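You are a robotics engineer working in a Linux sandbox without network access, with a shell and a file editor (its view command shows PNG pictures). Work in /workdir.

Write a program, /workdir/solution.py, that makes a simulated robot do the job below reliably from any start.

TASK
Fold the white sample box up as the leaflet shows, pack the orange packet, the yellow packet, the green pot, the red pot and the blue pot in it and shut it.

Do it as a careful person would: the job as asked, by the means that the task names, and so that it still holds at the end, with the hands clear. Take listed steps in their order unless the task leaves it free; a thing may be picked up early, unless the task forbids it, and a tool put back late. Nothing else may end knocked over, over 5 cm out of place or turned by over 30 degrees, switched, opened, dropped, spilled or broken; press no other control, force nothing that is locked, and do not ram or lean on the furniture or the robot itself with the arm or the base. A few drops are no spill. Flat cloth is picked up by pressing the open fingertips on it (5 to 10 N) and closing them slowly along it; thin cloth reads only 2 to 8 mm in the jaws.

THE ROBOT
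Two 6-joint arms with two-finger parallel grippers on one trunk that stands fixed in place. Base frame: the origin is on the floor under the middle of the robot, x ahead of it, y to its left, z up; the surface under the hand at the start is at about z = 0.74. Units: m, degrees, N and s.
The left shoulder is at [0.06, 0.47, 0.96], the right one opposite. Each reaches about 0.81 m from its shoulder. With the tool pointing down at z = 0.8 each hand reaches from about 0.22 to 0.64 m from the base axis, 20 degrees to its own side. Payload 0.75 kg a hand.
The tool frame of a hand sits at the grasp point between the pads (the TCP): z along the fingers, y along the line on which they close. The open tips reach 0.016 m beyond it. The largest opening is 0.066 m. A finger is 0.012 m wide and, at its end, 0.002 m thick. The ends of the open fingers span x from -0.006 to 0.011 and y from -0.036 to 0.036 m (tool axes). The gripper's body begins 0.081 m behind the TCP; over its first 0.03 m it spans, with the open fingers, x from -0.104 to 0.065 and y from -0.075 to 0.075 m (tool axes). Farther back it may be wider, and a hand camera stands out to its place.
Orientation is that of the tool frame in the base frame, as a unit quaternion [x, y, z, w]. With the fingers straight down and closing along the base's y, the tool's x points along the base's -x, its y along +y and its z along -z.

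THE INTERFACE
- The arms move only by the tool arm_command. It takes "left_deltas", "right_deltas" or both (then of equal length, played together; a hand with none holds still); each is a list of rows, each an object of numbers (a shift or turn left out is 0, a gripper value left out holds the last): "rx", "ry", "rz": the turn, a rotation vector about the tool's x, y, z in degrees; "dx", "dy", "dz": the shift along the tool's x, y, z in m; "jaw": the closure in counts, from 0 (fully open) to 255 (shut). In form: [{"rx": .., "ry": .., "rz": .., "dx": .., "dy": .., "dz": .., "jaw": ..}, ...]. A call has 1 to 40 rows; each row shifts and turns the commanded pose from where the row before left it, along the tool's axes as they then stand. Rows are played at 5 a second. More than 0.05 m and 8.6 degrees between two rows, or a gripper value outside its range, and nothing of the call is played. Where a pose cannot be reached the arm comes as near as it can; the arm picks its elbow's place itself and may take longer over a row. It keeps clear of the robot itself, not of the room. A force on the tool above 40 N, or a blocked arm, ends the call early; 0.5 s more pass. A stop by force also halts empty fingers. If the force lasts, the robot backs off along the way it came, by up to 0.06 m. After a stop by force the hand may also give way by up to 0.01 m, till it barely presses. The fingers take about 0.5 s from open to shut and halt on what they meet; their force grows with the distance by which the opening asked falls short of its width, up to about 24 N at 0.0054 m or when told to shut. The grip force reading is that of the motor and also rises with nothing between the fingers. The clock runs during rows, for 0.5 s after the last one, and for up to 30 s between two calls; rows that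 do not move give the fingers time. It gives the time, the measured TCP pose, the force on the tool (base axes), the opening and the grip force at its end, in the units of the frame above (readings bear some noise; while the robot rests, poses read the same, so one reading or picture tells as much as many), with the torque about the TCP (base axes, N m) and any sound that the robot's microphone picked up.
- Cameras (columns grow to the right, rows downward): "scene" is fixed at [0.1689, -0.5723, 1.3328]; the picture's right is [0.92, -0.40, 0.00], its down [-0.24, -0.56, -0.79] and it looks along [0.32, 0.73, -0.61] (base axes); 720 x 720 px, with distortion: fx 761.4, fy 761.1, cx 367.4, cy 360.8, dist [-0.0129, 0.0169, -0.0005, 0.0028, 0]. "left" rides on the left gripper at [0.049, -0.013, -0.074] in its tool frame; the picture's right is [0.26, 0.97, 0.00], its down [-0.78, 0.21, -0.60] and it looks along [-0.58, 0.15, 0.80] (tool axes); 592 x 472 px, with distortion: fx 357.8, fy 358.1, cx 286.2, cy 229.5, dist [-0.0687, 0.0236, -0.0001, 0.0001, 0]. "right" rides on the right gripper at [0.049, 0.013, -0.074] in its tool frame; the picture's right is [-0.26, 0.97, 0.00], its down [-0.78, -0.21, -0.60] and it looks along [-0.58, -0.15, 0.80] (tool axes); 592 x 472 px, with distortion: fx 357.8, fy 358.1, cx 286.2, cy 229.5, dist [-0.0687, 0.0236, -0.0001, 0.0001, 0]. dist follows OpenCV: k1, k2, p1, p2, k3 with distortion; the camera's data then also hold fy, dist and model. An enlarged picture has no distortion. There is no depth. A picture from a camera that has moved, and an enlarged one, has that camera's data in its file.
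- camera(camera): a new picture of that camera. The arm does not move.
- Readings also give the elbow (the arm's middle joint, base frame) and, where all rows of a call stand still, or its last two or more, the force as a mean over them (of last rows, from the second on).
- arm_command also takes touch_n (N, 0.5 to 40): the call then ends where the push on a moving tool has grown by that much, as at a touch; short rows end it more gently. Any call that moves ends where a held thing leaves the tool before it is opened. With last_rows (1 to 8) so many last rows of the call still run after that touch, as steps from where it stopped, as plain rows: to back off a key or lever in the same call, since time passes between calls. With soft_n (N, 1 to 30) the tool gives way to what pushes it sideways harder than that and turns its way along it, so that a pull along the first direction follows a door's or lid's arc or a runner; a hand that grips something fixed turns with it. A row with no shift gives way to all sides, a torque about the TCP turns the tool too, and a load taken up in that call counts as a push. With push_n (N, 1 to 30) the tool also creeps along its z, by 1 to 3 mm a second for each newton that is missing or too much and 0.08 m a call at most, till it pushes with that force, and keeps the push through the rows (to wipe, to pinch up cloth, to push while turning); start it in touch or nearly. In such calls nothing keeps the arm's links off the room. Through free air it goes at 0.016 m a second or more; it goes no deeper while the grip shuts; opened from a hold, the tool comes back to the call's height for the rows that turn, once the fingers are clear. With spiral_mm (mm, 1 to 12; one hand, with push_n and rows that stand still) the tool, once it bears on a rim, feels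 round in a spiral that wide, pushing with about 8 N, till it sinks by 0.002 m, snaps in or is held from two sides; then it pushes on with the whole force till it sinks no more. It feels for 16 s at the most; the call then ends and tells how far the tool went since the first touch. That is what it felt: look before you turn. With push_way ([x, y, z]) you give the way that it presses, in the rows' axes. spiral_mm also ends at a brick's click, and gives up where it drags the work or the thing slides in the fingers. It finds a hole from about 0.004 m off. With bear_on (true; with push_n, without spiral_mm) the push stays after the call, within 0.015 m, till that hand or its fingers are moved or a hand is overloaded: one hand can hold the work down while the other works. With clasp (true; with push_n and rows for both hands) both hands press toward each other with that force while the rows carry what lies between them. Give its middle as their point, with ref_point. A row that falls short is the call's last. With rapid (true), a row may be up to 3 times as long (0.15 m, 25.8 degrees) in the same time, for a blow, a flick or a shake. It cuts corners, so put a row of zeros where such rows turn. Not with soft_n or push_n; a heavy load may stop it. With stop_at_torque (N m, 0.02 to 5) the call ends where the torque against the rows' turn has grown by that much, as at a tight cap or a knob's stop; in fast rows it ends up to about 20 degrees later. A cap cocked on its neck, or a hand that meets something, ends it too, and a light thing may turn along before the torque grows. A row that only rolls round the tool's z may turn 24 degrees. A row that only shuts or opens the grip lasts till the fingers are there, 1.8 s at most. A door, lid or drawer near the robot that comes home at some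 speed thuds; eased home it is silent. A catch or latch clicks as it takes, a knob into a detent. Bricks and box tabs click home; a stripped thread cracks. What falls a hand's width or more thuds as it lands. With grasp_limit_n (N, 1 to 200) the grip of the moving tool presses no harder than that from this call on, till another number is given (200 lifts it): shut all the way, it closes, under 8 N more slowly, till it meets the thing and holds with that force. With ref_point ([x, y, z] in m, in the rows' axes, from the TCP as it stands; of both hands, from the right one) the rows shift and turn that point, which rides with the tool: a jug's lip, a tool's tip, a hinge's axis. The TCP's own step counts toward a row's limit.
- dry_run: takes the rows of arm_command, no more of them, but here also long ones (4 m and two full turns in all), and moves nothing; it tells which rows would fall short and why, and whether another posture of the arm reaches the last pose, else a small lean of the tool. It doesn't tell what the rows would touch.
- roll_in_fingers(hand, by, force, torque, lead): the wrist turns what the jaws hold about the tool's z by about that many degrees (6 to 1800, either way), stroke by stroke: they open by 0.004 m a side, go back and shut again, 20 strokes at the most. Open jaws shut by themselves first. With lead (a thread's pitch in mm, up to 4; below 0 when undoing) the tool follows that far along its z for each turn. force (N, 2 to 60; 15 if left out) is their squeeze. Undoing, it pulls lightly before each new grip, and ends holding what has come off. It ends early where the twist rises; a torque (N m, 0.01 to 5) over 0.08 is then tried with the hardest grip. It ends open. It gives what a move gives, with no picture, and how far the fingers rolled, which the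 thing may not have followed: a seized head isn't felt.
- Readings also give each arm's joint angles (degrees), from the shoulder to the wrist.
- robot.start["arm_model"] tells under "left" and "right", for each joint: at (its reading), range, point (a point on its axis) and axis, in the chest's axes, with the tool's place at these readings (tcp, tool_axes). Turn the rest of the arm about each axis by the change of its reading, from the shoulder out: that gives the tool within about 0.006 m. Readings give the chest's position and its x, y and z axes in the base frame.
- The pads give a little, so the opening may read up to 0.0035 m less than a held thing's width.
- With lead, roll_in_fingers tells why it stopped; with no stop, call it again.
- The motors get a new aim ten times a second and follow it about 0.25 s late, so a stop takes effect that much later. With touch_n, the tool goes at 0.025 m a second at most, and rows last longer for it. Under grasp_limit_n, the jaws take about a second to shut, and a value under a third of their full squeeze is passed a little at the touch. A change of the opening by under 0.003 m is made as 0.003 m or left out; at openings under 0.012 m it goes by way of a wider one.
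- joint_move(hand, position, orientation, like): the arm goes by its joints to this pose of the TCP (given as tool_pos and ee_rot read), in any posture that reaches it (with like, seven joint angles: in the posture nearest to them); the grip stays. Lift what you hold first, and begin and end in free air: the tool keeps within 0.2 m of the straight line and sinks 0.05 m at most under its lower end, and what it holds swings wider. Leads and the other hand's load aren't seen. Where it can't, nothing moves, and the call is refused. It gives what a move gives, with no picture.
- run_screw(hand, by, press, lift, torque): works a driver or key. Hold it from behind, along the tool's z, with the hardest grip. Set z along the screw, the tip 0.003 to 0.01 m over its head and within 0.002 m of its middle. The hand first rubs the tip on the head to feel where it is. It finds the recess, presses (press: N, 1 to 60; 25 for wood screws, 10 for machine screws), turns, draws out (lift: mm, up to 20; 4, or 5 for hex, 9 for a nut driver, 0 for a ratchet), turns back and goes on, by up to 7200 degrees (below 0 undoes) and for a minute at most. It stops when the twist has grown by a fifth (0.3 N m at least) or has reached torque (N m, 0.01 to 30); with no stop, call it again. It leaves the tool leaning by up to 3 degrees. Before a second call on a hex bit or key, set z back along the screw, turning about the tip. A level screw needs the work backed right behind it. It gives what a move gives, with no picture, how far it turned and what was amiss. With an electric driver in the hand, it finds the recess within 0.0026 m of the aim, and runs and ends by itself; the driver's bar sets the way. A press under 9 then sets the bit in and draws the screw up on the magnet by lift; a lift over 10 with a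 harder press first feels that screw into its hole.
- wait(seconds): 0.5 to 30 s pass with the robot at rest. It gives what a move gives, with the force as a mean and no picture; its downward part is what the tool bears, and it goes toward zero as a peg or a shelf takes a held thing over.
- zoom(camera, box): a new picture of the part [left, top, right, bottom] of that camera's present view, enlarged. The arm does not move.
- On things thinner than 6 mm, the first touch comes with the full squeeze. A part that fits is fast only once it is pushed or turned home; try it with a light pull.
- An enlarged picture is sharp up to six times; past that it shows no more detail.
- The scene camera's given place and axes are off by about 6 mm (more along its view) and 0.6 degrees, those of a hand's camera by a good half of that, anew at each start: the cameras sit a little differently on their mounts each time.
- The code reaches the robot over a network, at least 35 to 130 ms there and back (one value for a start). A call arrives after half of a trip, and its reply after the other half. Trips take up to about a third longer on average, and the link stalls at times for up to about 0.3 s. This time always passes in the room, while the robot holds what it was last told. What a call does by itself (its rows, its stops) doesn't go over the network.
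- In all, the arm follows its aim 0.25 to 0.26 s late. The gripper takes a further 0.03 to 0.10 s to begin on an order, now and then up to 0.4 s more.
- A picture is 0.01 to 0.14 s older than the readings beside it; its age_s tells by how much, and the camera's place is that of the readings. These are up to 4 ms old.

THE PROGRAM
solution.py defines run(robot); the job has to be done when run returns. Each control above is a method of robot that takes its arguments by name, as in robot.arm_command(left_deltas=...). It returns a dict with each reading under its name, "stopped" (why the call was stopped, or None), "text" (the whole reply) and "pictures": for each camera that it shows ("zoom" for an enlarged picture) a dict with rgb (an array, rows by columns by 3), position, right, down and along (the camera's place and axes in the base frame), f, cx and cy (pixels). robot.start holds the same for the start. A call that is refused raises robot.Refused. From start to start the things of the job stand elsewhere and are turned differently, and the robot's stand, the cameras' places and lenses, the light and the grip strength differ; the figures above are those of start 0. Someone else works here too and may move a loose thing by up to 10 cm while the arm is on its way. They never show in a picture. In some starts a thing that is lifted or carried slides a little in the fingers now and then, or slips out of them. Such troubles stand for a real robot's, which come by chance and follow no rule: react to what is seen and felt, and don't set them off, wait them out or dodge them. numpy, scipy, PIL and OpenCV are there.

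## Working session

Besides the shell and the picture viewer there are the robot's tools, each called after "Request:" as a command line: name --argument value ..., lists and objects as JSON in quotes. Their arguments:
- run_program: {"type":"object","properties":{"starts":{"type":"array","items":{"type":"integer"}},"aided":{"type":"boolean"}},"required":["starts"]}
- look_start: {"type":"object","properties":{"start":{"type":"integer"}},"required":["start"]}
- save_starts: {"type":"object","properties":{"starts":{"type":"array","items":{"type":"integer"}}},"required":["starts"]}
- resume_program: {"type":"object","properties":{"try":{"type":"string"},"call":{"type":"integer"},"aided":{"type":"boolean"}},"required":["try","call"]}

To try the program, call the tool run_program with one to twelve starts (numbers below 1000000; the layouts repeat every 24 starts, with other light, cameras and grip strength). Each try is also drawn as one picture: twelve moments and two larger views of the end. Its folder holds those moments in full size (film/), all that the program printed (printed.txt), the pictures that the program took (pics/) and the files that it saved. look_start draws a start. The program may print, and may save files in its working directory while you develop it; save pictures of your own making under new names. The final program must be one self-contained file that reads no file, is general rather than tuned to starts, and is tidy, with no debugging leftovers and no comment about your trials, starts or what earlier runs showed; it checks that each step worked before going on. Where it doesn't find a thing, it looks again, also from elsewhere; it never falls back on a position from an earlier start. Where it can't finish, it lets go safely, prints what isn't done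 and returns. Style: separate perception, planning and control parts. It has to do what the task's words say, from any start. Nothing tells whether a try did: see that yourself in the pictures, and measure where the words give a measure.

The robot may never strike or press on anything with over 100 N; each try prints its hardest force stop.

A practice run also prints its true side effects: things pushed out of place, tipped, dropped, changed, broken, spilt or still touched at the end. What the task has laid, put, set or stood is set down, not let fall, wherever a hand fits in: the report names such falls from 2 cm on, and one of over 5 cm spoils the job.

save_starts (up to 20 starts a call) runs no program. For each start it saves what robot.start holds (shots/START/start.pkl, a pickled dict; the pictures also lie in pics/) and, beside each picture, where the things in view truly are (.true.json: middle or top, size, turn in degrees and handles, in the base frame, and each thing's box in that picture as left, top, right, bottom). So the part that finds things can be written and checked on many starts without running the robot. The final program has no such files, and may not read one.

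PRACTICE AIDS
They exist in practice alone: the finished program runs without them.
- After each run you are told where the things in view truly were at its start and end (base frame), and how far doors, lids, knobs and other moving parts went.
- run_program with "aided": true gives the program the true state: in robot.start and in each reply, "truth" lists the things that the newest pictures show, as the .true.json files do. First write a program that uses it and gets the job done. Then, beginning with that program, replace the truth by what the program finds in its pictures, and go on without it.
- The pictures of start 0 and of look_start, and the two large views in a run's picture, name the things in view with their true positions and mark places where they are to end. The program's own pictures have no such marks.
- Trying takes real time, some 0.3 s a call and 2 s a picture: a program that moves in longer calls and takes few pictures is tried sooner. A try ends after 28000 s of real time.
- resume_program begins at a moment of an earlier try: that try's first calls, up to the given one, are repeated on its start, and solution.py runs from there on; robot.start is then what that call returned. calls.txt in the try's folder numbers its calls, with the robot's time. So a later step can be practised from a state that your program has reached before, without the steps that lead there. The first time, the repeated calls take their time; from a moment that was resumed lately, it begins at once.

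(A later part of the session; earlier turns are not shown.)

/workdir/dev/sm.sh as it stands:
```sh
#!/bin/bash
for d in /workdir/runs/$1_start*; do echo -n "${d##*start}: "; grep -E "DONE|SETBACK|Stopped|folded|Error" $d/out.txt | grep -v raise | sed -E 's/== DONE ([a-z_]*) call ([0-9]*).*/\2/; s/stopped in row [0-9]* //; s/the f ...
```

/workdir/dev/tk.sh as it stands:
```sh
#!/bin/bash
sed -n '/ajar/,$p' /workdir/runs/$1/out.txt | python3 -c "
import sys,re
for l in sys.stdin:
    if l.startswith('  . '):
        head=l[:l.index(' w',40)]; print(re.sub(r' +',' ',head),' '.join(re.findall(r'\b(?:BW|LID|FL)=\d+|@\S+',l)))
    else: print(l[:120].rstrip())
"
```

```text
truly, parts that move: white sample box inner wall turns from 90 (shut) to 0 (open) degrees: -0 at the start, -1.2 to 110.1 on the way, 88.2 at the end; white sample box wall top turns from 90 (shut) to 0 (open) degrees: -0 at the start, -0 to 102.6 on the way, 91 at the end; white sample box front wall turns from 90 (shut) to 0 (open) degrees: -0 at the start, -0.3 to 90.5 on the way, 89.4 at the end; white sample box right front ear turns from 90 (shut) to 0 (open) degrees: -0 at the start, -24.4 to 121.7 on the way, 89.6 at the end; white sample box right side turns from 90 (shut) to 0 (open) degrees: 0 at the start, 0 to 145.5 on the way, 89.6 at the end; white sample box left front ear turns from 90 (shut) to 0 (open) degrees: -0 at the start, -7.4 to 125.8 on the way, 89.6 at the end; white sample box left side turns from 90 (shut) to 0 (open) degrees: 0 at the start, 0 to 138.1 on the way, 90 at the end; white sample box back wall turns from 90 (shut) to 0 (open) degrees: -0 at the start, -1.6 to 90.5 on the way, 87.5 at the end

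start 59: the program ran to its end; ended at 1888 s after 925 calls; force stops 0; side effects: none; picture: runs/094_start59/film.png
truly, at the start (base frame, m): white sample box middle [0.409, 0.186, 0.741], turned 147.0 degrees; white sample box inside top [0.408, 0.184, 0.743], turned 147.0 degrees; green pot middle [0.633, 0.3, 0.75], turned -56.0 degrees; red pot middle [0.65, 0.208, 0.75], turned -102.0 degrees; blue pot middle [0.621, 0.125, 0.75], turned 23.0 degrees; white sample box front wall middle [0.466, 0.275, 0.741], turned to -0.0 degrees (shut 90.0, open 0.0); white sample box wall top middle [0.481, 0.298, 0.741], turned to -0.0 degrees (shut 90.0, open 0.0); white sample box inner wall middle [0.496, 0.32, 0.741], turned to -0.0 degrees (shut 90.0, open 0.0); white sample box right front ear middle [0.362, 0.344, 0.741], turned to -0.0 degrees (shut 90.0, open 0.0); ink pad middle [0.36, -0.898, 0.828], turned -180.0 degrees; rubber stamp middle [0.24, -0.868, 0.859], turned -175.0 degrees; white sample box right side middle [0.303, 0.254, 0.741], turned to 0.0 degrees (shut 90.0, open 0.0); white sample box left front ear middle [0.573, 0.208, 0.741], turned to -0.0 degrees (shut 90.0, open 0.0); white sample box left side middle [0.515, 0.118, 0.741], turned to 0.0 degrees (shut 90.0, open 0.0); upright grey clip middle [0.475, -0.418, 0.753], turned -90.0 degrees; white sample box back wall middle [0.352, 0.097, 0.741], turned to -0.0 degrees (shut 90.0, open 0.0)
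truly, at the end (base frame, m): white sample box middle [0.354, 0.09, 0.741], turned -180.0 degrees; orange packet middle [0.321, 0.056, 0.753], turned 0.0 degrees; white sample box inside top [0.354, 0.089, 0.743], turned -180.0 degrees; yellow packet middle [0.645, -0.022, 0.75], turned 16.0 degrees; green pot middle [0.297, 0.112, 0.753], turned -4.0 degrees; red pot middle [0.41, 0.113, 0.753], turned -103.0 degrees; blue pot middle [0.352, 0.112, 0.753], turned 43.0 degrees; white sample box wall top middle [0.354, 0.169, 0.79], turned to 80.5 degrees (shut 90.0, open 0.0); white sample box inner wall middle [0.354, 0.165, 0.767], turned to 98.5 degrees (shut 90.0, open 0.0); white sample box front wall middle [0.354, 0.172, 0.766], turned to 89.5 degrees (shut 90.0, open 0.0); white sample box left side middle [0.456, 0.091, 0.766], turned to 88.7 degrees (shut 90.0, open 0.0); white sample box right side middle [0.252, 0.09, 0.766], turned to 88.7 degrees (shut 90.0, open 0.0); white sample box left back ear middle [0.43, 0.012, 0.766], turned to 87.5 degrees (shut 90.0, open 0.0); white sample box right back ear middle [0.28, 0.012, 0.766], turned to 89.5 degrees (shut 90.0, open 0.0); white sample box back wall middle [0.355, -0.015, 0.741], turned to 0.0 degrees (shut 90.0, open 0.0); white sample box lid middle [0.355, -0.116, 0.741], turned to -0.0 degrees (shut 90.0, open 0.0)
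truly, parts that move: white sample box front wall turns from 90 (shut) to 0 (open) degrees: -0 at the start, -0.1 to 90.5 on the way, 89.5 at the end; white sample box wall top turns from 90 (shut) to 0 (open) degrees: -0 at the start, -0 to 102 on the way, 80.5 at the end; white sample box inner wall turns from 90 (shut) to 0 (open) degrees: -0 at the start, -1.1 to 108.7 on the way, 98.5 at the end; white sample box right front ear turns from 90 (shut) to 0 (open) degrees: -0 at the start, -6.3 to 122.1 on the way, 89.6 at the end; white sample box right side turns from 90 (shut) to 0 (open) degrees: 0 at the start, 0 to 137.6 on the way, 88.7 at the end; white sample box left front ear turns from 90 (shut) to 0 (open) degrees: -0 at the start, -6 to 123.8 on the way, 89.6 at the end; white sample box left side turns from 90 (shut) to 0 (open) degrees: 0 at the start, 0 to 137.4 on the way, 88.7 at the end; white sample box back wall turns from 90 (shut) to 0 (open) degrees: -0 at the start, -1.4 to 1 on the way, 0 at the end

start 61: the program ran to its end; ended at 2001 s after 978 calls; force stops 0; side effects: none; picture: runs/094_start61/film.png
truly, at the start (base frame, m): white sample box middle [0.35, 0.094, 0.741], turned 178.0 degrees; orange packet middle [0.552, -0.111, 0.75], turned -87.0 degrees; white sample box inside top [0.349, 0.093, 0.743], turned 178.0 degrees; yellow packet middle [0.477, -0.236, 0.75], turned 17.0 degrees; green pot middle [0.547, 0.159, 0.75], turned -86.0 degrees; red pot middle [0.547, 0.072, 0.75], turned -103.0 degrees; blue pot middle [0.539, -0.037, 0.75], turned 98.0 degrees; white sample box front wall middle [0.354, 0.2, 0.741], turned to -0.0 degrees (shut 90.0, open 0.0); white sample box right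 side middle [0.224, 0.099, 0.741], turned to 0.0 degrees (shut 90.0, open 0.0); white sample box wall top middle [0.355, 0.228, 0.741], turned to -0.0 degrees (shut 90.0, open 0.0); white sample box lid middle [0.342, -0.112, 0.741], turned to 0.0 degrees (shut 90.0, open 0.0); white sample box back wall middle [0.346, -0.011, 0.741], turned to -0.0 degrees (shut 90.0, open 0.0); white sample box right front ear middle [0.228, 0.207, 0.741], turned to -0.0 degrees (shut 90.0, open 0.0); white sample box inner wall middle [0.356, 0.254, 0.741], turned to -0.0 degrees (shut 90.0, open 0.0); white sample box lid flap middle [0.338, -0.208, 0.741], turned to 0.0 degrees (shut 90.0, open 0.0); white sample box left side middle [0.475, 0.09, 0.741], turned to 0.0 degrees (shut 90.0, open 0.0)
truly, at the end (base frame, m): white sample box inside top [0.346, 0.084, 0.743], turned 180.0 degrees; upright grey clip middle [0.375, -0.46, 0.753], turned -90.0 degrees; small red t-shirt middle [0.426, 0.455, 0.742], its own corners (two of the hem, then the upper outer ends) [[0.195, 0.288, 0.742], [0.195, 0.621, 0.742], [0.541, 0.708, 0.742], [0.539, 0.203, 0.741]], the middle of its top edge [0.629, 0.455, 0.742], 100% lying open; upright grey clip middle [0.375, -0.496, 0.753], turned -90.0 degrees; upright grey clip middle [0.375, -0.532, 0.753], turned -90.0 degrees; white sample box wall top middle [0.346, 0.164, 0.79], turned to 85.7 degrees (shut 90.0, open 0.0); upright grey clip middle [0.375, -0.568, 0.753], turned -90.0 degrees; white sample box front wall middle [0.346, 0.168, 0.766], turned to 89.4 degrees (shut 90.0, open 0.0); white sample box inner wall middle [0.346, 0.161, 0.766], turned to 93.4 degrees (shut 90.0, open 0.0); white sample box lid flap middle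 [0.346, 0.156, 0.763], turned to 84.8 degrees (shut 90.0, open 0.0); long sample strip middle [0.575, -0.46, 0.768], turned -90.0 degrees; short sample strip middle [0.562, -0.496, 0.762], turned -90.0 degrees; medium sample strip middle [0.567, -0.532, 0.765], turned -90.0 degrees; long sample strip middle [0.575, -0.568, 0.768], turned -90.0 degrees; white sample box lid middle [0.346, 0.079, 0.786], turned to 94.9 degrees (shut 90.0, open 0.0); white sample box right side middle [0.244, 0.087, 0.766], turned to 89.7 degrees (shut 90.0, open 0.0)
truly, parts that move: white sample box front wall turns from 90 (shut) to 0 (open) degrees: -0 at the start, -0.1 to 90.5 on the way, 89.4 at the end; white sample box right side turns from 90 (shut) to 0 (open) degrees: 0 at the start, 0 to 136.8 on the way, 89.7 at the end; white sample box wall top turns from 90 (shut) to 0 (open) degrees: -0 at the start, -0 to 100 on the way, 85.7 at the end; white sample box lid turns from 90 (shut) to 0 (open) degrees: 0 at the start, -0.5 to 95 on the way, 94.9 at the end; white sample box back wall turns from 90 (shut) to 0 (open) degrees: -0 at the start, -0.5 to 90.5 on the way, 87.5 at the end; white sample box right front ear turns from 90 (shut) to 0 (open) degrees: -0 at the start, -4.7 to 126.2 on the way, 89.6 at the end; white sample box inner wall turns from 90 (shut) to 0 (open) degrees: -0 at the start, -1.1 to 107.9 on the way, 93.4 at the end; white sample box lid flap turns from 90 (shut) to 0 (open) degrees: 0 at the start, 0 to 120.8 on the way, 84.8 at the end

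start 62: the program ran to its end; ended at 1975 s after 1007 calls; force stops 1, the hardest at 40 N; side effects: none; picture: runs/094_start62/film.png
truly, at the start (base frame, m): white sample box middle [0.301, 0.005, 0.741], turned 175.0 degrees; orange packet middle [0.523, -0.031, 0.75], turned -99.0 degrees; white sample box inside top [0.301, 0.003, 0.743], turned 175.0 degrees; yellow packet middle [0.496, -0.151, 0.75], turned 114.0 degrees; green pot middle [0.431, 0.221, 0.75], turned -119.0 degrees; red pot middle [0.523, 0.051, 0.75], turned -105.0 degrees; blue pot middle [0.53, -0.239, 0.75], turned 67.0 degrees; white sample box back wall middle [0.293, -0.1, 0.741], turned to -0.0 degrees (shut 90.0, open 0.0); white sample box front wall middle [0.309, 0.11, 0.741], turned to -0.0 degrees (shut 90.0, open 0.0); white sample box wall top middle [0.312, 0.138, 0.741], turned to -0.0 degrees (shut 90.0, open 0.0); white sample box inner wall middle [0.314, 0.164, 0.741], turned to 0.0 degrees (shut 90.0, open 0.0); white sample box right front ear middle [0.184, 0.122, 0.741], turned to -0.0 degrees (shut 90.0, open 0.0); white sample box lid middle [0.285, -0.201, 0.741], turned to 0.0 degrees (shut 90.0, open 0.0); white sample box right lid wing middle [0.169, -0.195, 0.741], turned to 0.0 degrees (shut 90.0, open 0.0); white sample box left back ear middle [0.418, -0.11, 0.741], turned to 0.0 degrees (shut 90.0, open 0.0); white sample box left lid wing middle [0.399, -0.213, 0.741], turned to 0.0 degrees (shut 90.0, open 0.0)
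truly, at the end (base frame, m): white sample box inside top [0.351, 0.015, 0.743], turned 179.0 degrees; upright grey clip middle [0.375, -0.41, 0.753], turned -90.0 degrees; upright grey clip middle [0.375, -0.446, 0.753], turned -90.0 degrees; upright grey clip middle [0.375, -0.482, 0.753], turned -90.0 degrees; upright grey clip middle [0.375, -0.518, 0.753], turned -90.0 degrees; small red t-shirt middle [0.426, 0.505, 0.742], its own corners (two of the hem, then the upper outer ends) [[0.195, 0.338, 0.742], [0.195, 0.671, 0.742], [0.541, 0.757, 0.743], [0.541, 0.253, 0.743]], the middle of its top edge [0.629, 0.505, 0.742], 100% lying open; long sample strip middle [0.575, -0.41, 0.768], turned -90.0 degrees; short sample strip middle [0.562, -0.446, 0.762], turned -90.0 degrees; medium sample strip middle [0.567, -0.482, 0.765], turned -90.0 degrees; long sample strip middle [0.575, -0.518, 0.768], turned -90.0 degrees; white sample box wall top middle [0.352, 0.096, 0.789], turned to 94.9 degrees (shut 90.0, open 0.0); white sample box front wall middle [0.352, 0.099, 0.766], turned to 89.4 degrees (shut 90.0, open 0.0); white sample box inner wall middle [0.352, 0.092, 0.765], turned to 84.2 degrees (shut 90.0, open 0.0); white sample box lid flap middle [0.352, 0.087, 0.764], turned to 85.0 degrees (shut 90.0, open 0.0); white sample box back wall middle [0.351, -0.066, 0.766], turned to 87.5 degrees (shut 90.0, open 0.0); leaflet middle [0.694, -0.53, 0.873], turned -90.0 degrees
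truly, parts that move: white sample box back wall turns from 90 (shut) to 0 (open) degrees: -0 at the start, -0.6 to 90.6 on the way, 87.5 at the end; white sample box front wall turns from 90 (shut) to 0 (open) degrees: -0 at the start, -0.1 to 89.9 on the way, 89.4 at the end; white sample box wall top turns from 90 (shut) to 0 (open) degrees: -0 at the start, -0 to 102.9 on the way, 94.9 at the end; white sample box inner wall turns from 90 (shut) to 0 (open) degrees: 0 at the start, -1.3 to 109.4 on the way, 84.2 at the end; white sample box right front ear turns from 90 (shut) to 0 (open) degrees: -0 at the start, -4 to 123 on the way, 89.6 at the end; white sample box lid turns from 90 (shut) to 0 (open) degrees: 0 at the start, -0.2 to 94.6 on the way, 94.6 at the end; white sample box right lid wing turns from 90 (shut) to 0 (open) degrees: 0 at the start, 0 to 161.1 on the way, 95.8 at the end; white sample box left back ear turns from 90 (shut) to 0 (open) degrees: 0 at the start, -19.8 to 147.5 on the way, 89.4 at the end

start 64: the program ran to its end; ended at 1798 s after 861 calls; force stops 0; side effects: none; picture: runs/094_start64/film.png
truly, at the start (base frame, m): white sample box middle [0.344, -0.018, 0.741], turned -180.0 degrees; orange packet middle [0.552, -0.062, 0.75], turned 14.0 degrees; white sample box inside top [0.344, -0.019, 0.743], turned -180.0 degrees; yellow packet middle [0.543, -0.212, 0.75], turned 1.0 degrees; green pot middle [0.487, 0.206, 0.75], turned -45.0 degrees; red pot middle [0.545, 0.105, 0.75], turned -103.0 degrees; blue pot middle [0.541, 0.003, 0.75], turned -89.0 degrees; white sample box back wall middle [0.345, -0.123, 0.741], turned to -0.0 degrees (shut 90.0, open 0.0); white sample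 box left back ear middle [0.47, -0.122, 0.741], turned to 0.0 degrees (shut 90.0, open 0.0); white sample box lid middle [0.345, -0.224, 0.741], turned to 0.0 degrees (shut 90.0, open 0.0); white sample box left lid wing middle [0.461, -0.226, 0.741], turned to 0.0 degrees (shut 90.0, open 0.0); white sample box left side middle [0.47, -0.017, 0.741], turned to 0.0 degrees (shut 90.0, open 0.0); white sample box inner wall middle [0.343, 0.142, 0.741], turned to 0.0 degrees (shut 90.0, open 0.0); white sample box wall top middle [0.344, 0.116, 0.741], turned to -0.0 degrees (shut 90.0, open 0.0); white sample box front wall middle [0.344, 0.088, 0.741], turned to -0.0 degrees (shut 90.0, open 0.0); white sample box right back ear middle [0.219, -0.123, 0.741], turned to 0.0 degrees (shut 90.0, open 0.0)
truly, at the end (base frame, m): white sample box middle [0.34, 0.018, 0.741], turned -180.0 degrees; white sample box inside top [0.34, 0.016, 0.743], turned -180.0 degrees; upright grey clip middle [0.375, -0.41, 0.753], turned -90.0 degrees; upright grey clip middle [0.375, -0.446, 0.753], turned -90.0 degrees; upright grey clip middle [0.375, -0.482, 0.753], turned -90.0 degrees; upright grey clip middle [0.375, -0.518, 0.753], turned -90.0 degrees; small red t-shirt middle [0.426, 0.505, 0.742], its own corners (two of the hem, then the upper outer ends) [[0.194, 0.339, 0.742], [0.194, 0.672, 0.742], [0.541, 0.758, 0.743], [0.541, 0.253, 0.743]], the middle of its top edge [0.629, 0.505, 0.742], 100% lying open; long sample strip middle [0.575, -0.41, 0.768], turned -90.0 degrees; short sample strip middle [0.562, -0.446, 0.762], turned -90.0 degrees; medium sample strip middle [0.567, -0.482, 0.765], turned -90.0 degrees; long sample strip middle [0.575, -0.518,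 0.768], turned -90.0 degrees; white sample box wall top middle [0.339, 0.096, 0.79], turned to 90.6 degrees (shut 90.0, open 0.0); white sample box front wall middle [0.339, 0.099, 0.766], turned to 89.4 degrees (shut 90.0, open 0.0); white sample box inner wall middle [0.339, 0.092, 0.766], turned to 88.6 degrees (shut 90.0, open 0.0); white sample box lid flap middle [0.339, 0.088, 0.768], turned to 86.4 degrees (shut 90.0, open 0.0); white sample box back wall middle [0.34, -0.065, 0.766], turned to 87.5 degrees (shut 90.0, open 0.0)
truly, parts that move: white sample box back wall turns from 90 (shut) to 0 (open) degrees: -0 at the start, -0.9 to 90.7 on the way, 87.5 at the end; white sample box left back ear turns from 90 (shut) to 0 (open) degrees: 0 at the start, -5.3 to 147.9 on the way, 89.4 at the end; white sample box lid turns from 90 (shut) to 0 (open) degrees: 0 at the start, -0.1 to 93.3 on the way, 93.3 at the end; white sample box left lid wing turns from 90 (shut) to 0 (open) degrees: 0 at the start, 0 to 152.1 on the way, 88.4 at the end; white sample box left side turns from 90 (shut) to 0 (open) degrees: 0 at the start, 0 to 137.1 on the way, 89.6 at the end; white sample box inner wall turns from 90 (shut) to 0 (open) degrees: 0 at the start, -1.2 to 109.2 on the way, 88.6 at the end; white sample box wall top turns from 90 (shut) to 0 (open) degrees: -0 at the start, -0 to 102.1 on the way, 90.6 at the end; white sample box front wall turns from 90 (shut) to 0 (open) degrees: -0 at the start, -0.1 to 90.6 on the way, 89.4 at the end

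start 65: the program ran to its end; ended at 1856 s after 880 calls; force stops 2, the hardest at 42 N; side effects: none; picture: runs/094_start65/film.png
truly, at the start (base frame, m): white sample box middle [0.392, 0.061, 0.741], turned 167.0 degrees; orange packet middle [0.575, -0.054, 0.75], turned 46.0 degrees; white sample box inside top [0.392, 0.059, 0.743], turned 167.0 degrees; yellow packet middle [0.583, -0.213, 0.75], turned 13.0 degrees; green pot middle [0.6, 0.19, 0.75], turned -82.0 degrees; red pot middle [0.587, 0.1, 0.75], turned -52.0 degrees; blue pot middle [0.588, 0.025, 0.75], turned -94.0 degrees; white sample box front wall middle [0.416, 0.164, 0.741], turned to -0.0 degrees (shut 90.0, open 0.0); white sample box wall top middle [0.423, 0.19, 0.741], turned to -0.0 degrees (shut 90.0, open 0.0); white sample box lid middle [0.345, -0.14, 0.741], turned to 0.0 degrees (shut 90.0, open 0.0); white sample box inner wall middle [0.429, 0.216, 0.741], turned to -0.0 degrees (shut 90.0, open 0.0); white sample box right front ear middle [0.295, 0.194, 0.741], turned to -0.0 degrees (shut 90.0, open 0.0); white sample box lid flap middle [0.323, -0.234, 0.741], turned to 0.0 degrees (shut 90.0, open 0.0); white sample box right lid wing middle [0.232, -0.117, 0.741], turned to 0.0 degrees (shut 90.0, open 0.0); white sample box back wall middle [0.368, -0.042, 0.741], turned to -0.0 degrees (shut 90.0, open 0.0); white sample box right side middle [0.27, 0.089, 0.741], turned to 0.0 degrees (shut 90.0, open 0.0)
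truly, at the end (base frame, m): white sample box middle [0.347, 0.051, 0.741], turned -179.0 degrees; white sample box inside top [0.347, 0.049, 0.743], turned -179.0 degrees; upright grey clip middle [0.425, -0.41, 0.753], turned -90.0 degrees; upright grey clip middle [0.425, -0.446, 0.753], turned -90.0 degrees; upright grey clip middle [0.425, -0.482, 0.753], turned -90.0 degrees; upright grey clip middle [0.425, -0.518, 0.753], turned -90.0 degrees; small red t-shirt middle [0.476, 0.505, 0.742], its own corners (two of the hem, then the upper outer ends) [[0.245, 0.338, 0.742], [0.245, 0.671, 0.742], [0.591, 0.757, 0.743], [0.591, 0.253, 0.743]], the middle of its top edge [0.679, 0.505, 0.742], 100% lying open; white sample box wall top middle [0.345, 0.13, 0.789], turned to 93.0 degrees (shut 90.0, open 0.0); white sample box front wall middle [0.345, 0.133, 0.766], turned to 89.4 degrees (shut 90.0, open 0.0); white sample box inner wall middle [0.345, 0.126, 0.766], turned to 86.1 degrees (shut 90.0, open 0.0); white sample box right front ear middle [0.273, 0.128, 0.766], turned to 89.6 degrees (shut 90.0, open 0.0); white sample box lid flap middle [0.346, 0.121, 0.765], turned to 85.5 degrees (shut 90.0, open 0.0); long sample strip middle [0.625, -0.41, 0.768], turned -90.0 degrees; short sample strip middle [0.612, -0.446, 0.762], turned -90.0 degrees; medium sample strip middle [0.617, -0.482, 0.765], turned -90.0 degrees; long sample strip middle [0.625, -0.518, 0.768], turned -90.0 degrees
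truly, parts that move: white sample box front wall turns from 90 (shut) to 0 (open) degrees: -0 at the start, -0.1 to 89.9 on the way, 89.4 at the end; white sample box wall top turns from 90 (shut) to 0 (open) degrees: -0 at the start, -0 to 103.1 on the way, 93 at the end; white sample box lid turns from 90 (shut) to 0 (open) degrees: 0 at the start, -0.2 to 94.3 on the way, 94.1 at the end; white sample box inner wall turns from 90 (shut) to 0 (open) degrees: -0 at the start, -1.2 to 108.9 on the way, 86.1 at the end; white sample box right front ear turns from 90 (shut) to 0 (open) degrees: -0 at the start, -29.6 to 119.4 on the way, 89.6 at the end; white sample box lid flap turns from 90 (shut) to 0 (open) degrees: 0 at the start, 0 to 119.2 on the way, 85.5 at the end; white sample box right lid wing turns from 90 (shut) to 0 (open) degrees: 0 at the start, 0 to 156.4 on the way, 92.8 at the end; white sample box back wall turns from 90 (shut) to 0 (open) degrees: -0 at the start, -1.5 to 90.6 on the way, 87.5 at the end

start 69: the program ran to its end; ended at 1878 s after 918 calls; force stops 0; side effects: none; picture: runs/094_start69/film.png
truly, at the start (base frame, m): white sample box middle [0.311, -0.069, 0.741], turned 144.0 degrees; orange packet middle [0.505, -0.167, 0.75], turned 13.0 degrees; white sample box inside top [0.31, -0.07, 0.743], turned 144.0 degrees; yellow packet middle [0.526, -0.285, 0.75], turned 125.0 degrees; green pot middle [0.504, 0.139, 0.75], turned -106.0 degrees; red pot middle [0.541, 0.044, 0.75], turned -96.0 degrees; blue pot middle [0.553, -0.097, 0.75], turned -89.0 degrees; folded small t-shirt middle [0.305, 0.785, 0.771], turned -89.0 degrees; folded small t-shirt middle [0.315, 0.789, 0.75],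 turned -91.0 degrees; small red t-shirt middle [0.426, 0.455, 0.742], its own corners (two of the hem, then the upper outer ends) [[0.194, 0.289, 0.742], [0.194, 0.622, 0.742], [0.541, 0.708, 0.743], [0.541, 0.203, 0.743]], the middle of its top edge [0.629, 0.455, 0.742], 100% lying open; white sample box left back ear middle [0.35, -0.228, 0.741], turned to 0.0 degrees (shut 90.0, open 0.0); white sample box left lid wing middle [0.281, -0.306, 0.741], turned to 0.0 degrees (shut 90.0, open 0.0); white sample box left side middle [0.413, -0.143, 0.741], turned to 0.0 degrees (shut 90.0, open 0.0); white sample box back wall middle [0.249, -0.154, 0.741], turned to -0.0 degrees (shut 90.0, open 0.0); white sample box lid middle [0.189, -0.235, 0.741], turned to -0.0 degrees (shut 90.0, open 0.0); white sample box left front ear middle [0.476, -0.056, 0.741], turned to -0.0 degrees (shut 90.0, open 0.0)
truly, at the end (base frame, m): white sample box middle [0.35, 0.004, 0.741], turned 180.0 degrees; upright grey clip middle [0.375, -0.46, 0.753], turned -90.0 degrees; small red t-shirt middle [0.426, 0.455, 0.742], its own corners (two of the hem, then the upper outer ends) [[0.194, 0.289, 0.742], [0.194, 0.622, 0.742], [0.541, 0.708, 0.743], [0.541, 0.203, 0.743]], the middle of its top edge [0.629, 0.455, 0.742], 100% lying open; upright grey clip middle [0.375, -0.496, 0.753], turned -90.0 degrees; upright grey clip middle [0.375, -0.532, 0.753], turned -90.0 degrees; upright grey clip middle [0.375, -0.568, 0.753], turned -90.0 degrees; long sample strip middle [0.575, -0.46, 0.768], turned -90.0 degrees; short sample strip middle [0.562, -0.496, 0.762], turned -90.0 degrees; medium sample strip middle [0.567, -0.532, 0.765], turned -90.0 degrees; white sample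 box wall top middle [0.35, 0.082, 0.789], turned to 92.0 degrees (shut 90.0, open 0.0); long sample strip middle [0.575, -0.568, 0.768], turned -90.0 degrees; white sample box back wall middle [0.35, -0.079, 0.766], turned to 87.2 degrees (shut 90.0, open 0.0); white sample box front wall middle [0.35, 0.086, 0.766], turned to 89.4 degrees (shut 90.0, open 0.0); white sample box lid flap middle [0.35, 0.074, 0.775], turned to 88.5 degrees (shut 90.0, open 0.0); white sample box inner wall middle [0.35, 0.078, 0.766], turned to 87.2 degrees (shut 90.0, open 0.0); white sample box lid middle [0.35, -0.004, 0.792], turned to 90.7 degrees (shut 90.0, open 0.0)
truly, parts that move: white sample box left back ear turns from 90 (shut) to 0 (open) degrees: 0 at the start, -30.8 to 149.8 on the way, 89.4 at the end; white sample box left lid wing turns from 90 (shut) to 0 (open) degrees: 0 at the start, 0 to 153.7 on the way, 90.2 at the end; white sample box left side turns from 90 (shut) to 0 (open) degrees: 0 at the start, 0 to 147.8 on the way, 89.4 at the end; white sample box back wall turns from 90 (shut) to 0 (open) degrees: -0 at the start, -1.2 to 90.5 on the way, 87.2 at the end; white sample box lid turns from 90 (shut) to 0 (open) degrees: -0 at the start, -0.1 to 90.7 on the way, 90.7 at the end; white sample box left front ear turns from 90 (shut) to 0 (open) degrees: -0 at the start, -30.8 to 123.4 on the way, 89.6 at the end; white sample box lid flap turns from 90 (shut) to 0 (open) degrees: 0 at the start, 0 to 119.5 on the way, 88.5 at the end; white sample box inner wall turns from 90 (shut) to 0 (open) degrees: -0 at the start, -1.2 to 108.3 on the way, 87.2 at the end

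start 66: the program ran to its end; ended at 1978 s after 947 calls; force stops 0; side effects: none; picture: runs/094_start66/film.png
truly, at the start (base frame, m): white sample box middle [0.351, 0.049, 0.741], turned 147.0 degrees; orange packet middle [0.527, -0.123, 0.75], turned -34.0 degrees; white sample box inside top [0.35, 0.048, 0.743], turned 147.0 degrees; yellow packet middle [0.568, -0.238, 0.75], turned -180.0 degrees; green pot middle [0.526, 0.22, 0.75], turned -93.0 degrees; red pot middle [0.59, 0.127, 0.75], turned -94.0 degrees; blue pot middle [0.55, -0.04, 0.75], turned 175.0 degrees; white sample box left lid wing middle [0.335, -0.19, 0.741], turned to 0.0 degrees (shut 90.0, open 0.0); white sample box lid middle [0.24, -0.125, 0.741], turned to -0.0 degrees (shut 90.0, open 0.0); white sample box left back ear middle [0.4, -0.107, 0.741], turned to 0.0 degrees (shut 90.0, open 0.0); white sample box back wall middle [0.294, -0.04, 0.741], turned to -0.0 degrees (shut 90.0, open 0.0); white sample box right side middle [0.245, 0.117, 0.741], turned to 0.0 degrees (shut 90.0, open 0.0); white sample box lid flap middle [0.188, -0.205, 0.741], turned to 0.0 degrees (shut 90.0, open 0.0); white sample box right front ear middle [0.304, 0.207, 0.741], turned to -0.0 degrees (shut 90.0, open 0.0); white sample box right back ear middle [0.189, 0.028, 0.741], turned to 0.0 degrees (shut 90.0, open 0.0); white sample box left side middle [0.457, -0.019, 0.741], turned to 0.0 degrees (shut 90.0, open 0.0)
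truly, at the end (base frame, m): white sample box inside top [0.35, 0.057, 0.743], turned 180.0 degrees; upright grey clip middle [0.425, -0.41, 0.753], turned -90.0 degrees; upright grey clip middle [0.425, -0.446, 0.753], turned -90.0 degrees; upright grey clip middle [0.425, -0.482, 0.753], turned -90.0 degrees; upright grey clip middle [0.425, -0.518, 0.753], turned -90.0 degrees; small red t-shirt middle [0.476, 0.505, 0.742], its own corners (two of the hem, then the upper outer ends) [[0.245, 0.338, 0.742], [0.245, 0.671, 0.742], [0.591, 0.757, 0.743], [0.591, 0.253, 0.743]], the middle of its top edge [0.679, 0.505, 0.742], 100% lying open; white sample box wall top middle [0.351, 0.137, 0.789], turned to 93.0 degrees (shut 90.0, open 0.0); white sample box front wall middle [0.351, 0.14, 0.766], turned to 89.4 degrees (shut 90.0, open 0.0); white sample box inner wall middle [0.351, 0.133, 0.766], turned to 86.1 degrees (shut 90.0, open 0.0); white sample box lid flap middle [0.35, 0.129, 0.766], turned to 85.6 degrees (shut 90.0, open 0.0); long sample strip middle [0.625, -0.41, 0.768], turned -90.0 degrees; short sample strip middle [0.612, -0.446, 0.762], turned -90.0 degrees; medium sample strip middle [0.617, -0.482, 0.765], turned -90.0 degrees; long sample strip middle [0.625, -0.518, 0.768], turned -90.0 degrees; white sample box lid middle [0.35, 0.051, 0.787], turned to 94.1 degrees (shut 90.0, open 0.0); white sample box right side middle [0.248, 0.059, 0.766], turned to 89.6 degrees (shut 90.0, open 0.0)
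truly, parts that move: white sample box left lid wing turns from 90 (shut) to 0 (open) degrees: 0 at the start, 0 to 158.2 on the way, 93.9 at the end; white sample box lid turns from 90 (shut) to 0 (open) degrees: -0 at the start, -0.1 to 94.5 on the way, 94.1 at the end; white sample box left back ear turns from 90 (shut) to 0 (open) degrees: 0 at the start, -11.8 to 146.9 on the way, 89.4 at the end; white sample box back wall turns from 90 (shut) to 0 (open) degrees: -0 at the start, -1.2 to 90.5 on the way, 87.5 at the end; white sample box right side turns from 90 (shut) to 0 (open) degrees: 0 at the start, 0 to 137.7 on the way, 89.6 at the end; white sample box lid flap turns from 90 (shut) to 0 (open) degrees: 0 at the start, 0 to 119.2 on the way, 85.6 at the end; white sample box right front ear turns from 90 (shut) to 0 (open) degrees: -0 at the start, -6.7 to 120.4 on the way, 89.6 at the end; white sample box right back ear turns from 90 (shut) to 0 (open) degrees: 0 at the start, -6.7 to 151.3 on the way, 89.4 at the end
```

```bash
cd /workdir; dev/sm.sh 094; grep -c "robot's body" runs/094*/out.txt | grep -v ":0"
```

```text
49: 36;115;143;201;269;312;409;! 463 (right hand):  40 N ;595;611;746;811;The box is folded, packed and shut.;
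50: 36;111;240;293;356;402;492;689;708;835;911;The box is folded, packed and shut.;
51: 36;142;164;222;333;387;501;707;724;827;893;The box is folded, packed and shut.;
59: 36;109;125;193;273;329;429;617;629;! 895 an item is out of reach;! 901 an item is out of reach;! 907 an item is out of reach;! 913 an item is out of reach;! 919 an item is out of reach;! 925 an item is out of reach;RuntimeError: enough;
61: 36;109;220;275;355;409;509;740;757;912;978;The box is folded, packed and shut.;
62: 36;162;275;326;391;435;555;! 633 (right hand):  40 N ;787;806;941;1007;The box is folded, packed and shut.;
64: 36;109;232;285;349;392;488;654;673;795;861;The box is folded, packed and shut.;
65: 36;! 98 (left hand):  40 N ;122;134;185;258;324;! 401 (left hand):  42 N ;458;669;688;816;880;The box is folded, packed and shut.;
66: 36;101;146;221;305;370;465;746;763;880;947;The box is folded, packed and shut.;
69: 36;106;245;317;378;420;523;700;719;834;! 903 the flap does not go in;918;The box is folded, packed and shut.;
```

```bash
cd /workdir; dev/tk.sh 094_start69 | cut -c1-110; sed -n '/DONE draw_near/,/SETBACK/p' runs/094_start59/out.txt | grep -E "^carry|SETB" | cut -c1-140
```

```text
 . ajar r tip [ 3.1 -25.5 99.7] miss [-3. -2. -4.] F [-2. -4. 3.] LID=50 FL=66 BW=90 @351,11,1,0
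 . 65 l tip [ 0.7 113.3 71.7] miss [-1. -0. -1.] F [ 3. -3. -2.] LID=72 FL=66 BW=90 @351,11,1,0
 . 65 r tip [ -1.8 -33.6 70.1] miss [2. 4. 4.] F [0. 1. 4.] LID=72 FL=66 BW=90 @351,11,1,0
 . push l tip [ 3.4 75.2 69.8] miss [-3. -3. 1.] F [-2. 8. 3.] FL=84 LID=79 BW=86 @351,10,1,0
 . push r tip [ -1.4 -36.6 67.9] miss [1. 7. 6.] F [-1. -3. 6.] FL=84 LID=79 BW=86 @351,10,1,0
 . 73 l tip [-10. 70.1 59.3] miss [10. 3. 4.] F [1. 2. 3.] LID=88 FL=90 BW=87 @351,6,1,0
 . 73 r tip [ -0.9 -27. 63.6] miss [ 1. -1. 2.] F [-1. -2. 2.] LID=88 FL=90 BW=87 @351,6,1,0
 . v66 l tip [-2.7 74.2 58.3] miss [ 3. -0. 1.] F [-1. 1. 2.] LID=89 FL=90 BW=87 @351,6,1,0
 . v66 r tip [ 2.7 -21.3 62.4] miss [-3. -5. -4.] F [-3. -2. 2.] LID=89 FL=90 BW=87 @351,6,1,0
 . v60 l tip [ 1.5 66.8 60. ] miss [-1. 1. -1.] F [-0. -0. 2.] LID=89 FL=90 BW=87 @351,5,1,0
 . v60 r tip [ 3.1 -20.7 62.8] miss [-3. -6. -5.] F [-2. -1. 2.] LID=89 FL=90 BW=87 @351,5,1,0
 . v70 l tip [-0. 77.5 58.1] miss [-0. 1. 1.] F [ 3. -3. -3.] LID=89 FL=90 BW=87 @351,5,1,0
 . v70 r tip [ 3.2 -20.5 62.9] miss [-3. -6. -5.] F [-2. -1. 1.] LID=89 FL=90 BW=87 @351,5,1,0
 . v57 l tip [ 2. 64.5 60. ] miss [-2. 1. -1.] F [-0. 1. 3.] LID=90 FL=89 BW=87 @351,4,1,0
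 . v57 r tip [ 3.5 -20.2 62.6] miss [-3. -6. -4.] F [-1. -1. 2.] LID=90 FL=89 BW=87 @351,4,1,0
 . v70 l tip [-0.3 77.5 58.6] miss [0. 1. 0.] F [ 2. -3. -3.] LID=90 FL=89 BW=87 @351,4,1,0
 . v70 r tip [ 3.6 -20.1 62.7] miss [-3. -6. -4.] F [-1. -2. 0.] LID=90 FL=89 BW=87 @351,4,1,0
 . v54 l tip [ 0.7 60.8 60.5] miss [-1. 1. -1.] F [0. 1. 1.] LID=90 FL=89 BW=87 @351,4,1,0
 . v54 r tip [ 3.6 -19.8 62.5] miss [-3. -7. -4.] F [-1. -2. 2.] LID=90 FL=89 BW=87 @351,4,1,0
 . v70 l tip [-0.1 77.9 57.9] miss [0. 0. 1.] F [ 2. -3. -3.] LID=91 FL=88 BW=87 @350,4,1,0
 . v70 r tip [ 3.6 -19.7 62.5] miss [-3. -7. -4.] F [-0. -1. 1.] LID=91 FL=88 BW=87 @350,4,1,0
SETBACK 903 the flap does not go in
LOOK 105 l m911 178 0.71  [356.  -5.   1.] err [10.  -8.5  0.2] *BW=99(-) ?LID=95(91)
LOOK 106 l m911 338 0.80  [347.   5.   1.] err [ 0.4 -0.8 -0.2] *BW=88(87) ?LID=95(91)
LOOK 107 l m911 724 0.86  [347.   5.   1.] err [ 0.1 -0.9 -0.2] *BW=88(-) *LID=90(91)
== DONE shut call 918 t 1878 real 1852
The box is folded, packed and shut.
carry green pot left offset 330 lean 6 cost 3 [629.26 299.98 740.  ] -> [-58.  22.   3.] 0
carry red pot left offset 330 lean 24 cost 6 [646.58 207.73 740.  ] -> [58. 22.  3.] 0
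carry blue pot left offset 345 lean 24 cost 7 [618.03 123.82 740.  ] -> [ 0. 22.  3.] 0
carry yellow packet right offset 0 lean 30 cost 9 [611.49 -88.85 740.  ] -> [  -0. -200.    3.] 13
carry orange packet right offset -12 lean 42 cost 23 [568.72   0.81 740.  ] -> [   0. -200.    3.] 126
carry orange packet left offset 180 lean 24 cost 7 [ 352.31 -113.4   743.  ] -> [ 34. -35.   3.] 0
carry orange packet left offset 270 lean 0 cost 8 [379.97  51.82 743.  ] -> [-34. -35.   3.] -90
carry blue pot left offset 30 lean 18 cost 9 [345.4  110.71 743.  ] -> [ 0. 22.  3.] 30
carry red pot left offset 30 lean 24 cost 9 [403.92 111.24 743.  ] -> [58. 22.  3.] 0
carry blue pot left offset 30 lean 18 cost 9 [347.16 109.28 743.  ] -> [-0. 22.  3.] 30
carry green pot left offset 330 lean 0 cost 13 [293.85 108.4  743.  ] -> [-58.  22.   3.] 0
carry blue pot left offset 30 lean 18 cost 9 [346.35 110.45 743.  ] -> [ 0. 22.  3.] 30
carry blue pot left offset 30 lean 12 cost 9 [347.88 109.13 743.  ] -> [ 0. 22.  3.] 30
carry blue pot left offset 30 lean 18 cost 9 [346.57 109.47 743.  ] -> [ 0. 22.  3.] 30
carry blue pot left offset 30 lean 18 cost 9 [346.74 110.77 743.  ] -> [ 0. 22.  3.] 30
SETBACK 895 an item is out of reach
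```

```bash
cd /workdir; sed -n '/^PACKING_X/,$p' p/40_plan.py
```

```text
PACKING_X = 350.0  # here the hands reach every slot without leaning far
PACKED_AREA = np.array([[-88.0, -63.0], [88.0, 60.0]])  # clear of the wings and the flap that come down beside it
POT_SLOTS, PACKET_SLOTS = [(58, 22), (0, 22), (-58, 22)], [(34, -35), (-34, -35)]
STAGING = {"left": [(20, 145), (60, 215)], "right": [(0, -200), (-30, -130)]}
NUDGES = np.array([(u, v, 0.0) for u in (-6, -4, -2, 0, 2, 4, 6) for v in (-6, -4, -2, 0, 2, 5, 8, 11)])


def packed(box, item, margin=0.0):
    outline = apply(inv(box.frame()), item.outline())[:, :2]
    return np.all((outline >= PACKED_AREA[0] + margin) & (outline <= PACKED_AREA[1] - margin))


def hold_pose(point, heading, lean):
    return tool_at(point + 16 * Z, pointing_down(heading, lean, heading), np.array([2.5, 0, 7]))


def look_pose(hand, hold):
    """A pose above a hold, from which the hand's camera sees the whole item."""
    back = hold @ pose([18, 0, -85])
    return within_reach(hand, raised(back, max(0, hold[2, 3] + 75 - back[2, 3])))


class Carry:
    """How one hand takes an item and where it sets it down. The offset is its heading less the item's yaw."""

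    def __init__(self, hand, item, offset, lean, spare):
        self.hand, self.item, self.offset, self.lean = hand, item, offset, lean
        self.skew = 0 if item.round else abs((offset + 45) % 90 - 45)
        self.width = POT_WIDTH if item.round else PACKET[1 - round(offset / 90) % 2]
        self.opening = min(self.width + self.skew / 2 + spare, OPEN)
        self.goal, self.cost = None, np.inf

    def pose_at(self, item):
        return hold_pose(item.point, item.yaw + self.offset, self.lean)

    def trouble(self, item, width, box, others, shifts=np.zeros((1, 3))):
        """The cost of standing over the item: strain, and lack of room, also toward whatever stands behind it."""
        T = self.pose_at(item)
        stretch = 3 * max(0, strain(self.hand, T)) + 0.02 * abs(inverse(self.hand, T)[5])
        if stretch > 30 or T[0, 3] < NEAREST_X:
            return np.full(len(shifts), np.inf)
        balls = hand_balls(width)
        ahead = (apply(T, balls[:, :3]) - item.point) @ [0.86, 0, -0.52] + balls[:, 3]
        room = clearance(T, width, others, box, shifts)
        behind = max(0, ahead.max() - 32) if item.point[0] > WORK_X + 140 else 0
        return np.where(room > -1, stretch + 4 * behind + 3 * np.maximum(0, 4 - room), np.inf)


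def grasps(item, box, others, leans, skews):
    """For each hand, lean and width of grip, the best way to take the item, with its cost."""
    offsets = range(0, 360, 15) if item.round else [k + skew for k in range(0, 360, 90) for skew in skews]
    best = {}
    for hand, lean, offset, spare in itertools.product(HANDS, leans, offsets, (20, 11)):
        carry = Carry(hand, item, offset, lean, spare)
        cost = carry.trouble(item, carry.opening, box, others)[0] + 0.2 * lean + 0.8 * carry.skew + 5 * (carry.width > 50) + 4 * (spare < 20)
        if cost < best.get((hand, lean, carry.width), (70, None))[0]:
            best[hand, lean, carry.width] = cost, carry
    return best.values()


def cheapest(carries):
    return min((carry for carry in carries if carry and carry.goal), key=lambda carry: carry.cost, default=None)


def plan_packing(item, box, others):
    """The best way to carry the item straight into a free slot; None if there is no good one."""
    carries, shifts = [], NUDGES @ box.frame()[:3, :3].T
    slots = [slot for slot in (POT_SLOTS if item.round else PACKET_SLOTS)
             if all(np.linalg.norm(other.point - apply(box.frame(), [*slot, CARD])) > 35 for other in others)]
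    for cost, carry in grasps(item, box, others, range(0, 25, 6), [0]):
        for slot, yaw in itertools.product(slots, range(0, 360, 15 if item.round else 90)):
            goal = Item(item.name, apply(box.frame(), [*slot, CARD]), box.place[2] + yaw - carry.offset)
            costs = carry.trouble(goal, carry.width + 5, box, others, shifts) + 0.4 * np.linalg.norm(NUDGES, axis=1)
            costs += cost + 0.003 * (slot[0] + 58) * (24 - carry.lean)
            for k in np.argsort(costs):
                moved = Item(item.name, goal.point + shifts[k], goal.yaw)
                if costs[k] >= min(carry.cost, 45):
                    break
                if packed(box, moved, 2) and all(other.distance(moved.outline()).min() > 3 for other in others):
                    carry.goal, carry.cost = moved, costs[k]
        carries.append(carry)
    return cheapest(carries)


def plan_shifting(item, box, others, points):
    """The best way to set the item down, turned anyhow, at one of the points given for the hand that takes it."""
    carries = []
    for cost, carry in grasps(item, box, others, range(0, 49, 6), range(-24, 25, 12)):
        for (rank, point), turned in itertools.product(enumerate(points[carry.hand]), range(-90, 91, 15)):
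            goal = Item(item.name, point, item.yaw + turned)
            total = cost + carry.trouble(goal, carry.width + 10, box, others)[0] + 0.03 * abs(turned) + 10 * rank
            if total < carry.cost and all(other.distance(goal.outline()).min() > 6 for other in others):
                carry.goal, carry.cost = goal, total
        carries.append(carry)
    return cheapest(carries)


def plan_next_carry(box, items, stowed):
    """Packs the loose item that is easiest to pack, or sets one down near the box, to be taken anew from there."""
    loose = {item: [other for other in items if other is not item] for item in items if item.name not in stowed}
    direct = cheapest(plan_packing(item, box, others) for item, others in loose.items())
    if direct and direct.cost < 22:
        return direct
    points = {hand: [box.resting(apply(box.frame(), [*spot, 0])) for spot in spots] for hand, spots in STAGING.items()}
    far_off = [item for item in loose if all(np.linalg.norm(item.point - point) > 20 for point in sum(points.values(), []))]
    return cheapest(plan_shifting(item, box, loose[item], points) for item in far_off) or direct


def plan_tidying(box, items, stowed):
    """Makes room in the box by setting an item that lies well off its slot down anew."""

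    def astray(item):
        slots = POT_SLOTS if item.round else PACKET_SLOTS
        return np.linalg.norm(slots - apply(inv(box.frame()), item.point)[:2], axis=1).min()

    carries = [plan_packing(item, box, [other for other in items if other is not item]) for item in items if item.name in stowed]
    carries = [carry for carry in carries if carry and astray(carry.goal) < astray(carry.item) - 2]
    return max(carries, key=lambda carry: astray(carry.item) - astray(carry.goal), default=None)


def overlap(item, place):
    """How far the item stands within the room that the blank, with its far side up, takes at this place."""
    outline = apply(inv(on_table(place)), item.outline())
    return max((-16 if "far side" in lineage(name) else 3) - panel.distance(outline).min() for name, panel in PANELS.items())


def spot_aside(item, place, others):
    """The nearest point, away from the robot, where the item is out of the way and apart from the others."""
    spots = [Item(item.name, item.point + [x, y, 0], item.yaw) for x in range(0, 160, 4) for y in range(-60, 61, 15)]
    spots = [spot for spot in spots if overlap(spot, place) < -4]
    crowding = [max([0] + [72 - np.linalg.norm(spot.point - other.point) for other in others]) for spot in spots]
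    return spots[np.argmin([np.abs(spot.point - item.point) @ [1, 1.5, 0] + 5 * crowd for spot, crowd in zip(spots, crowding)])].point
```

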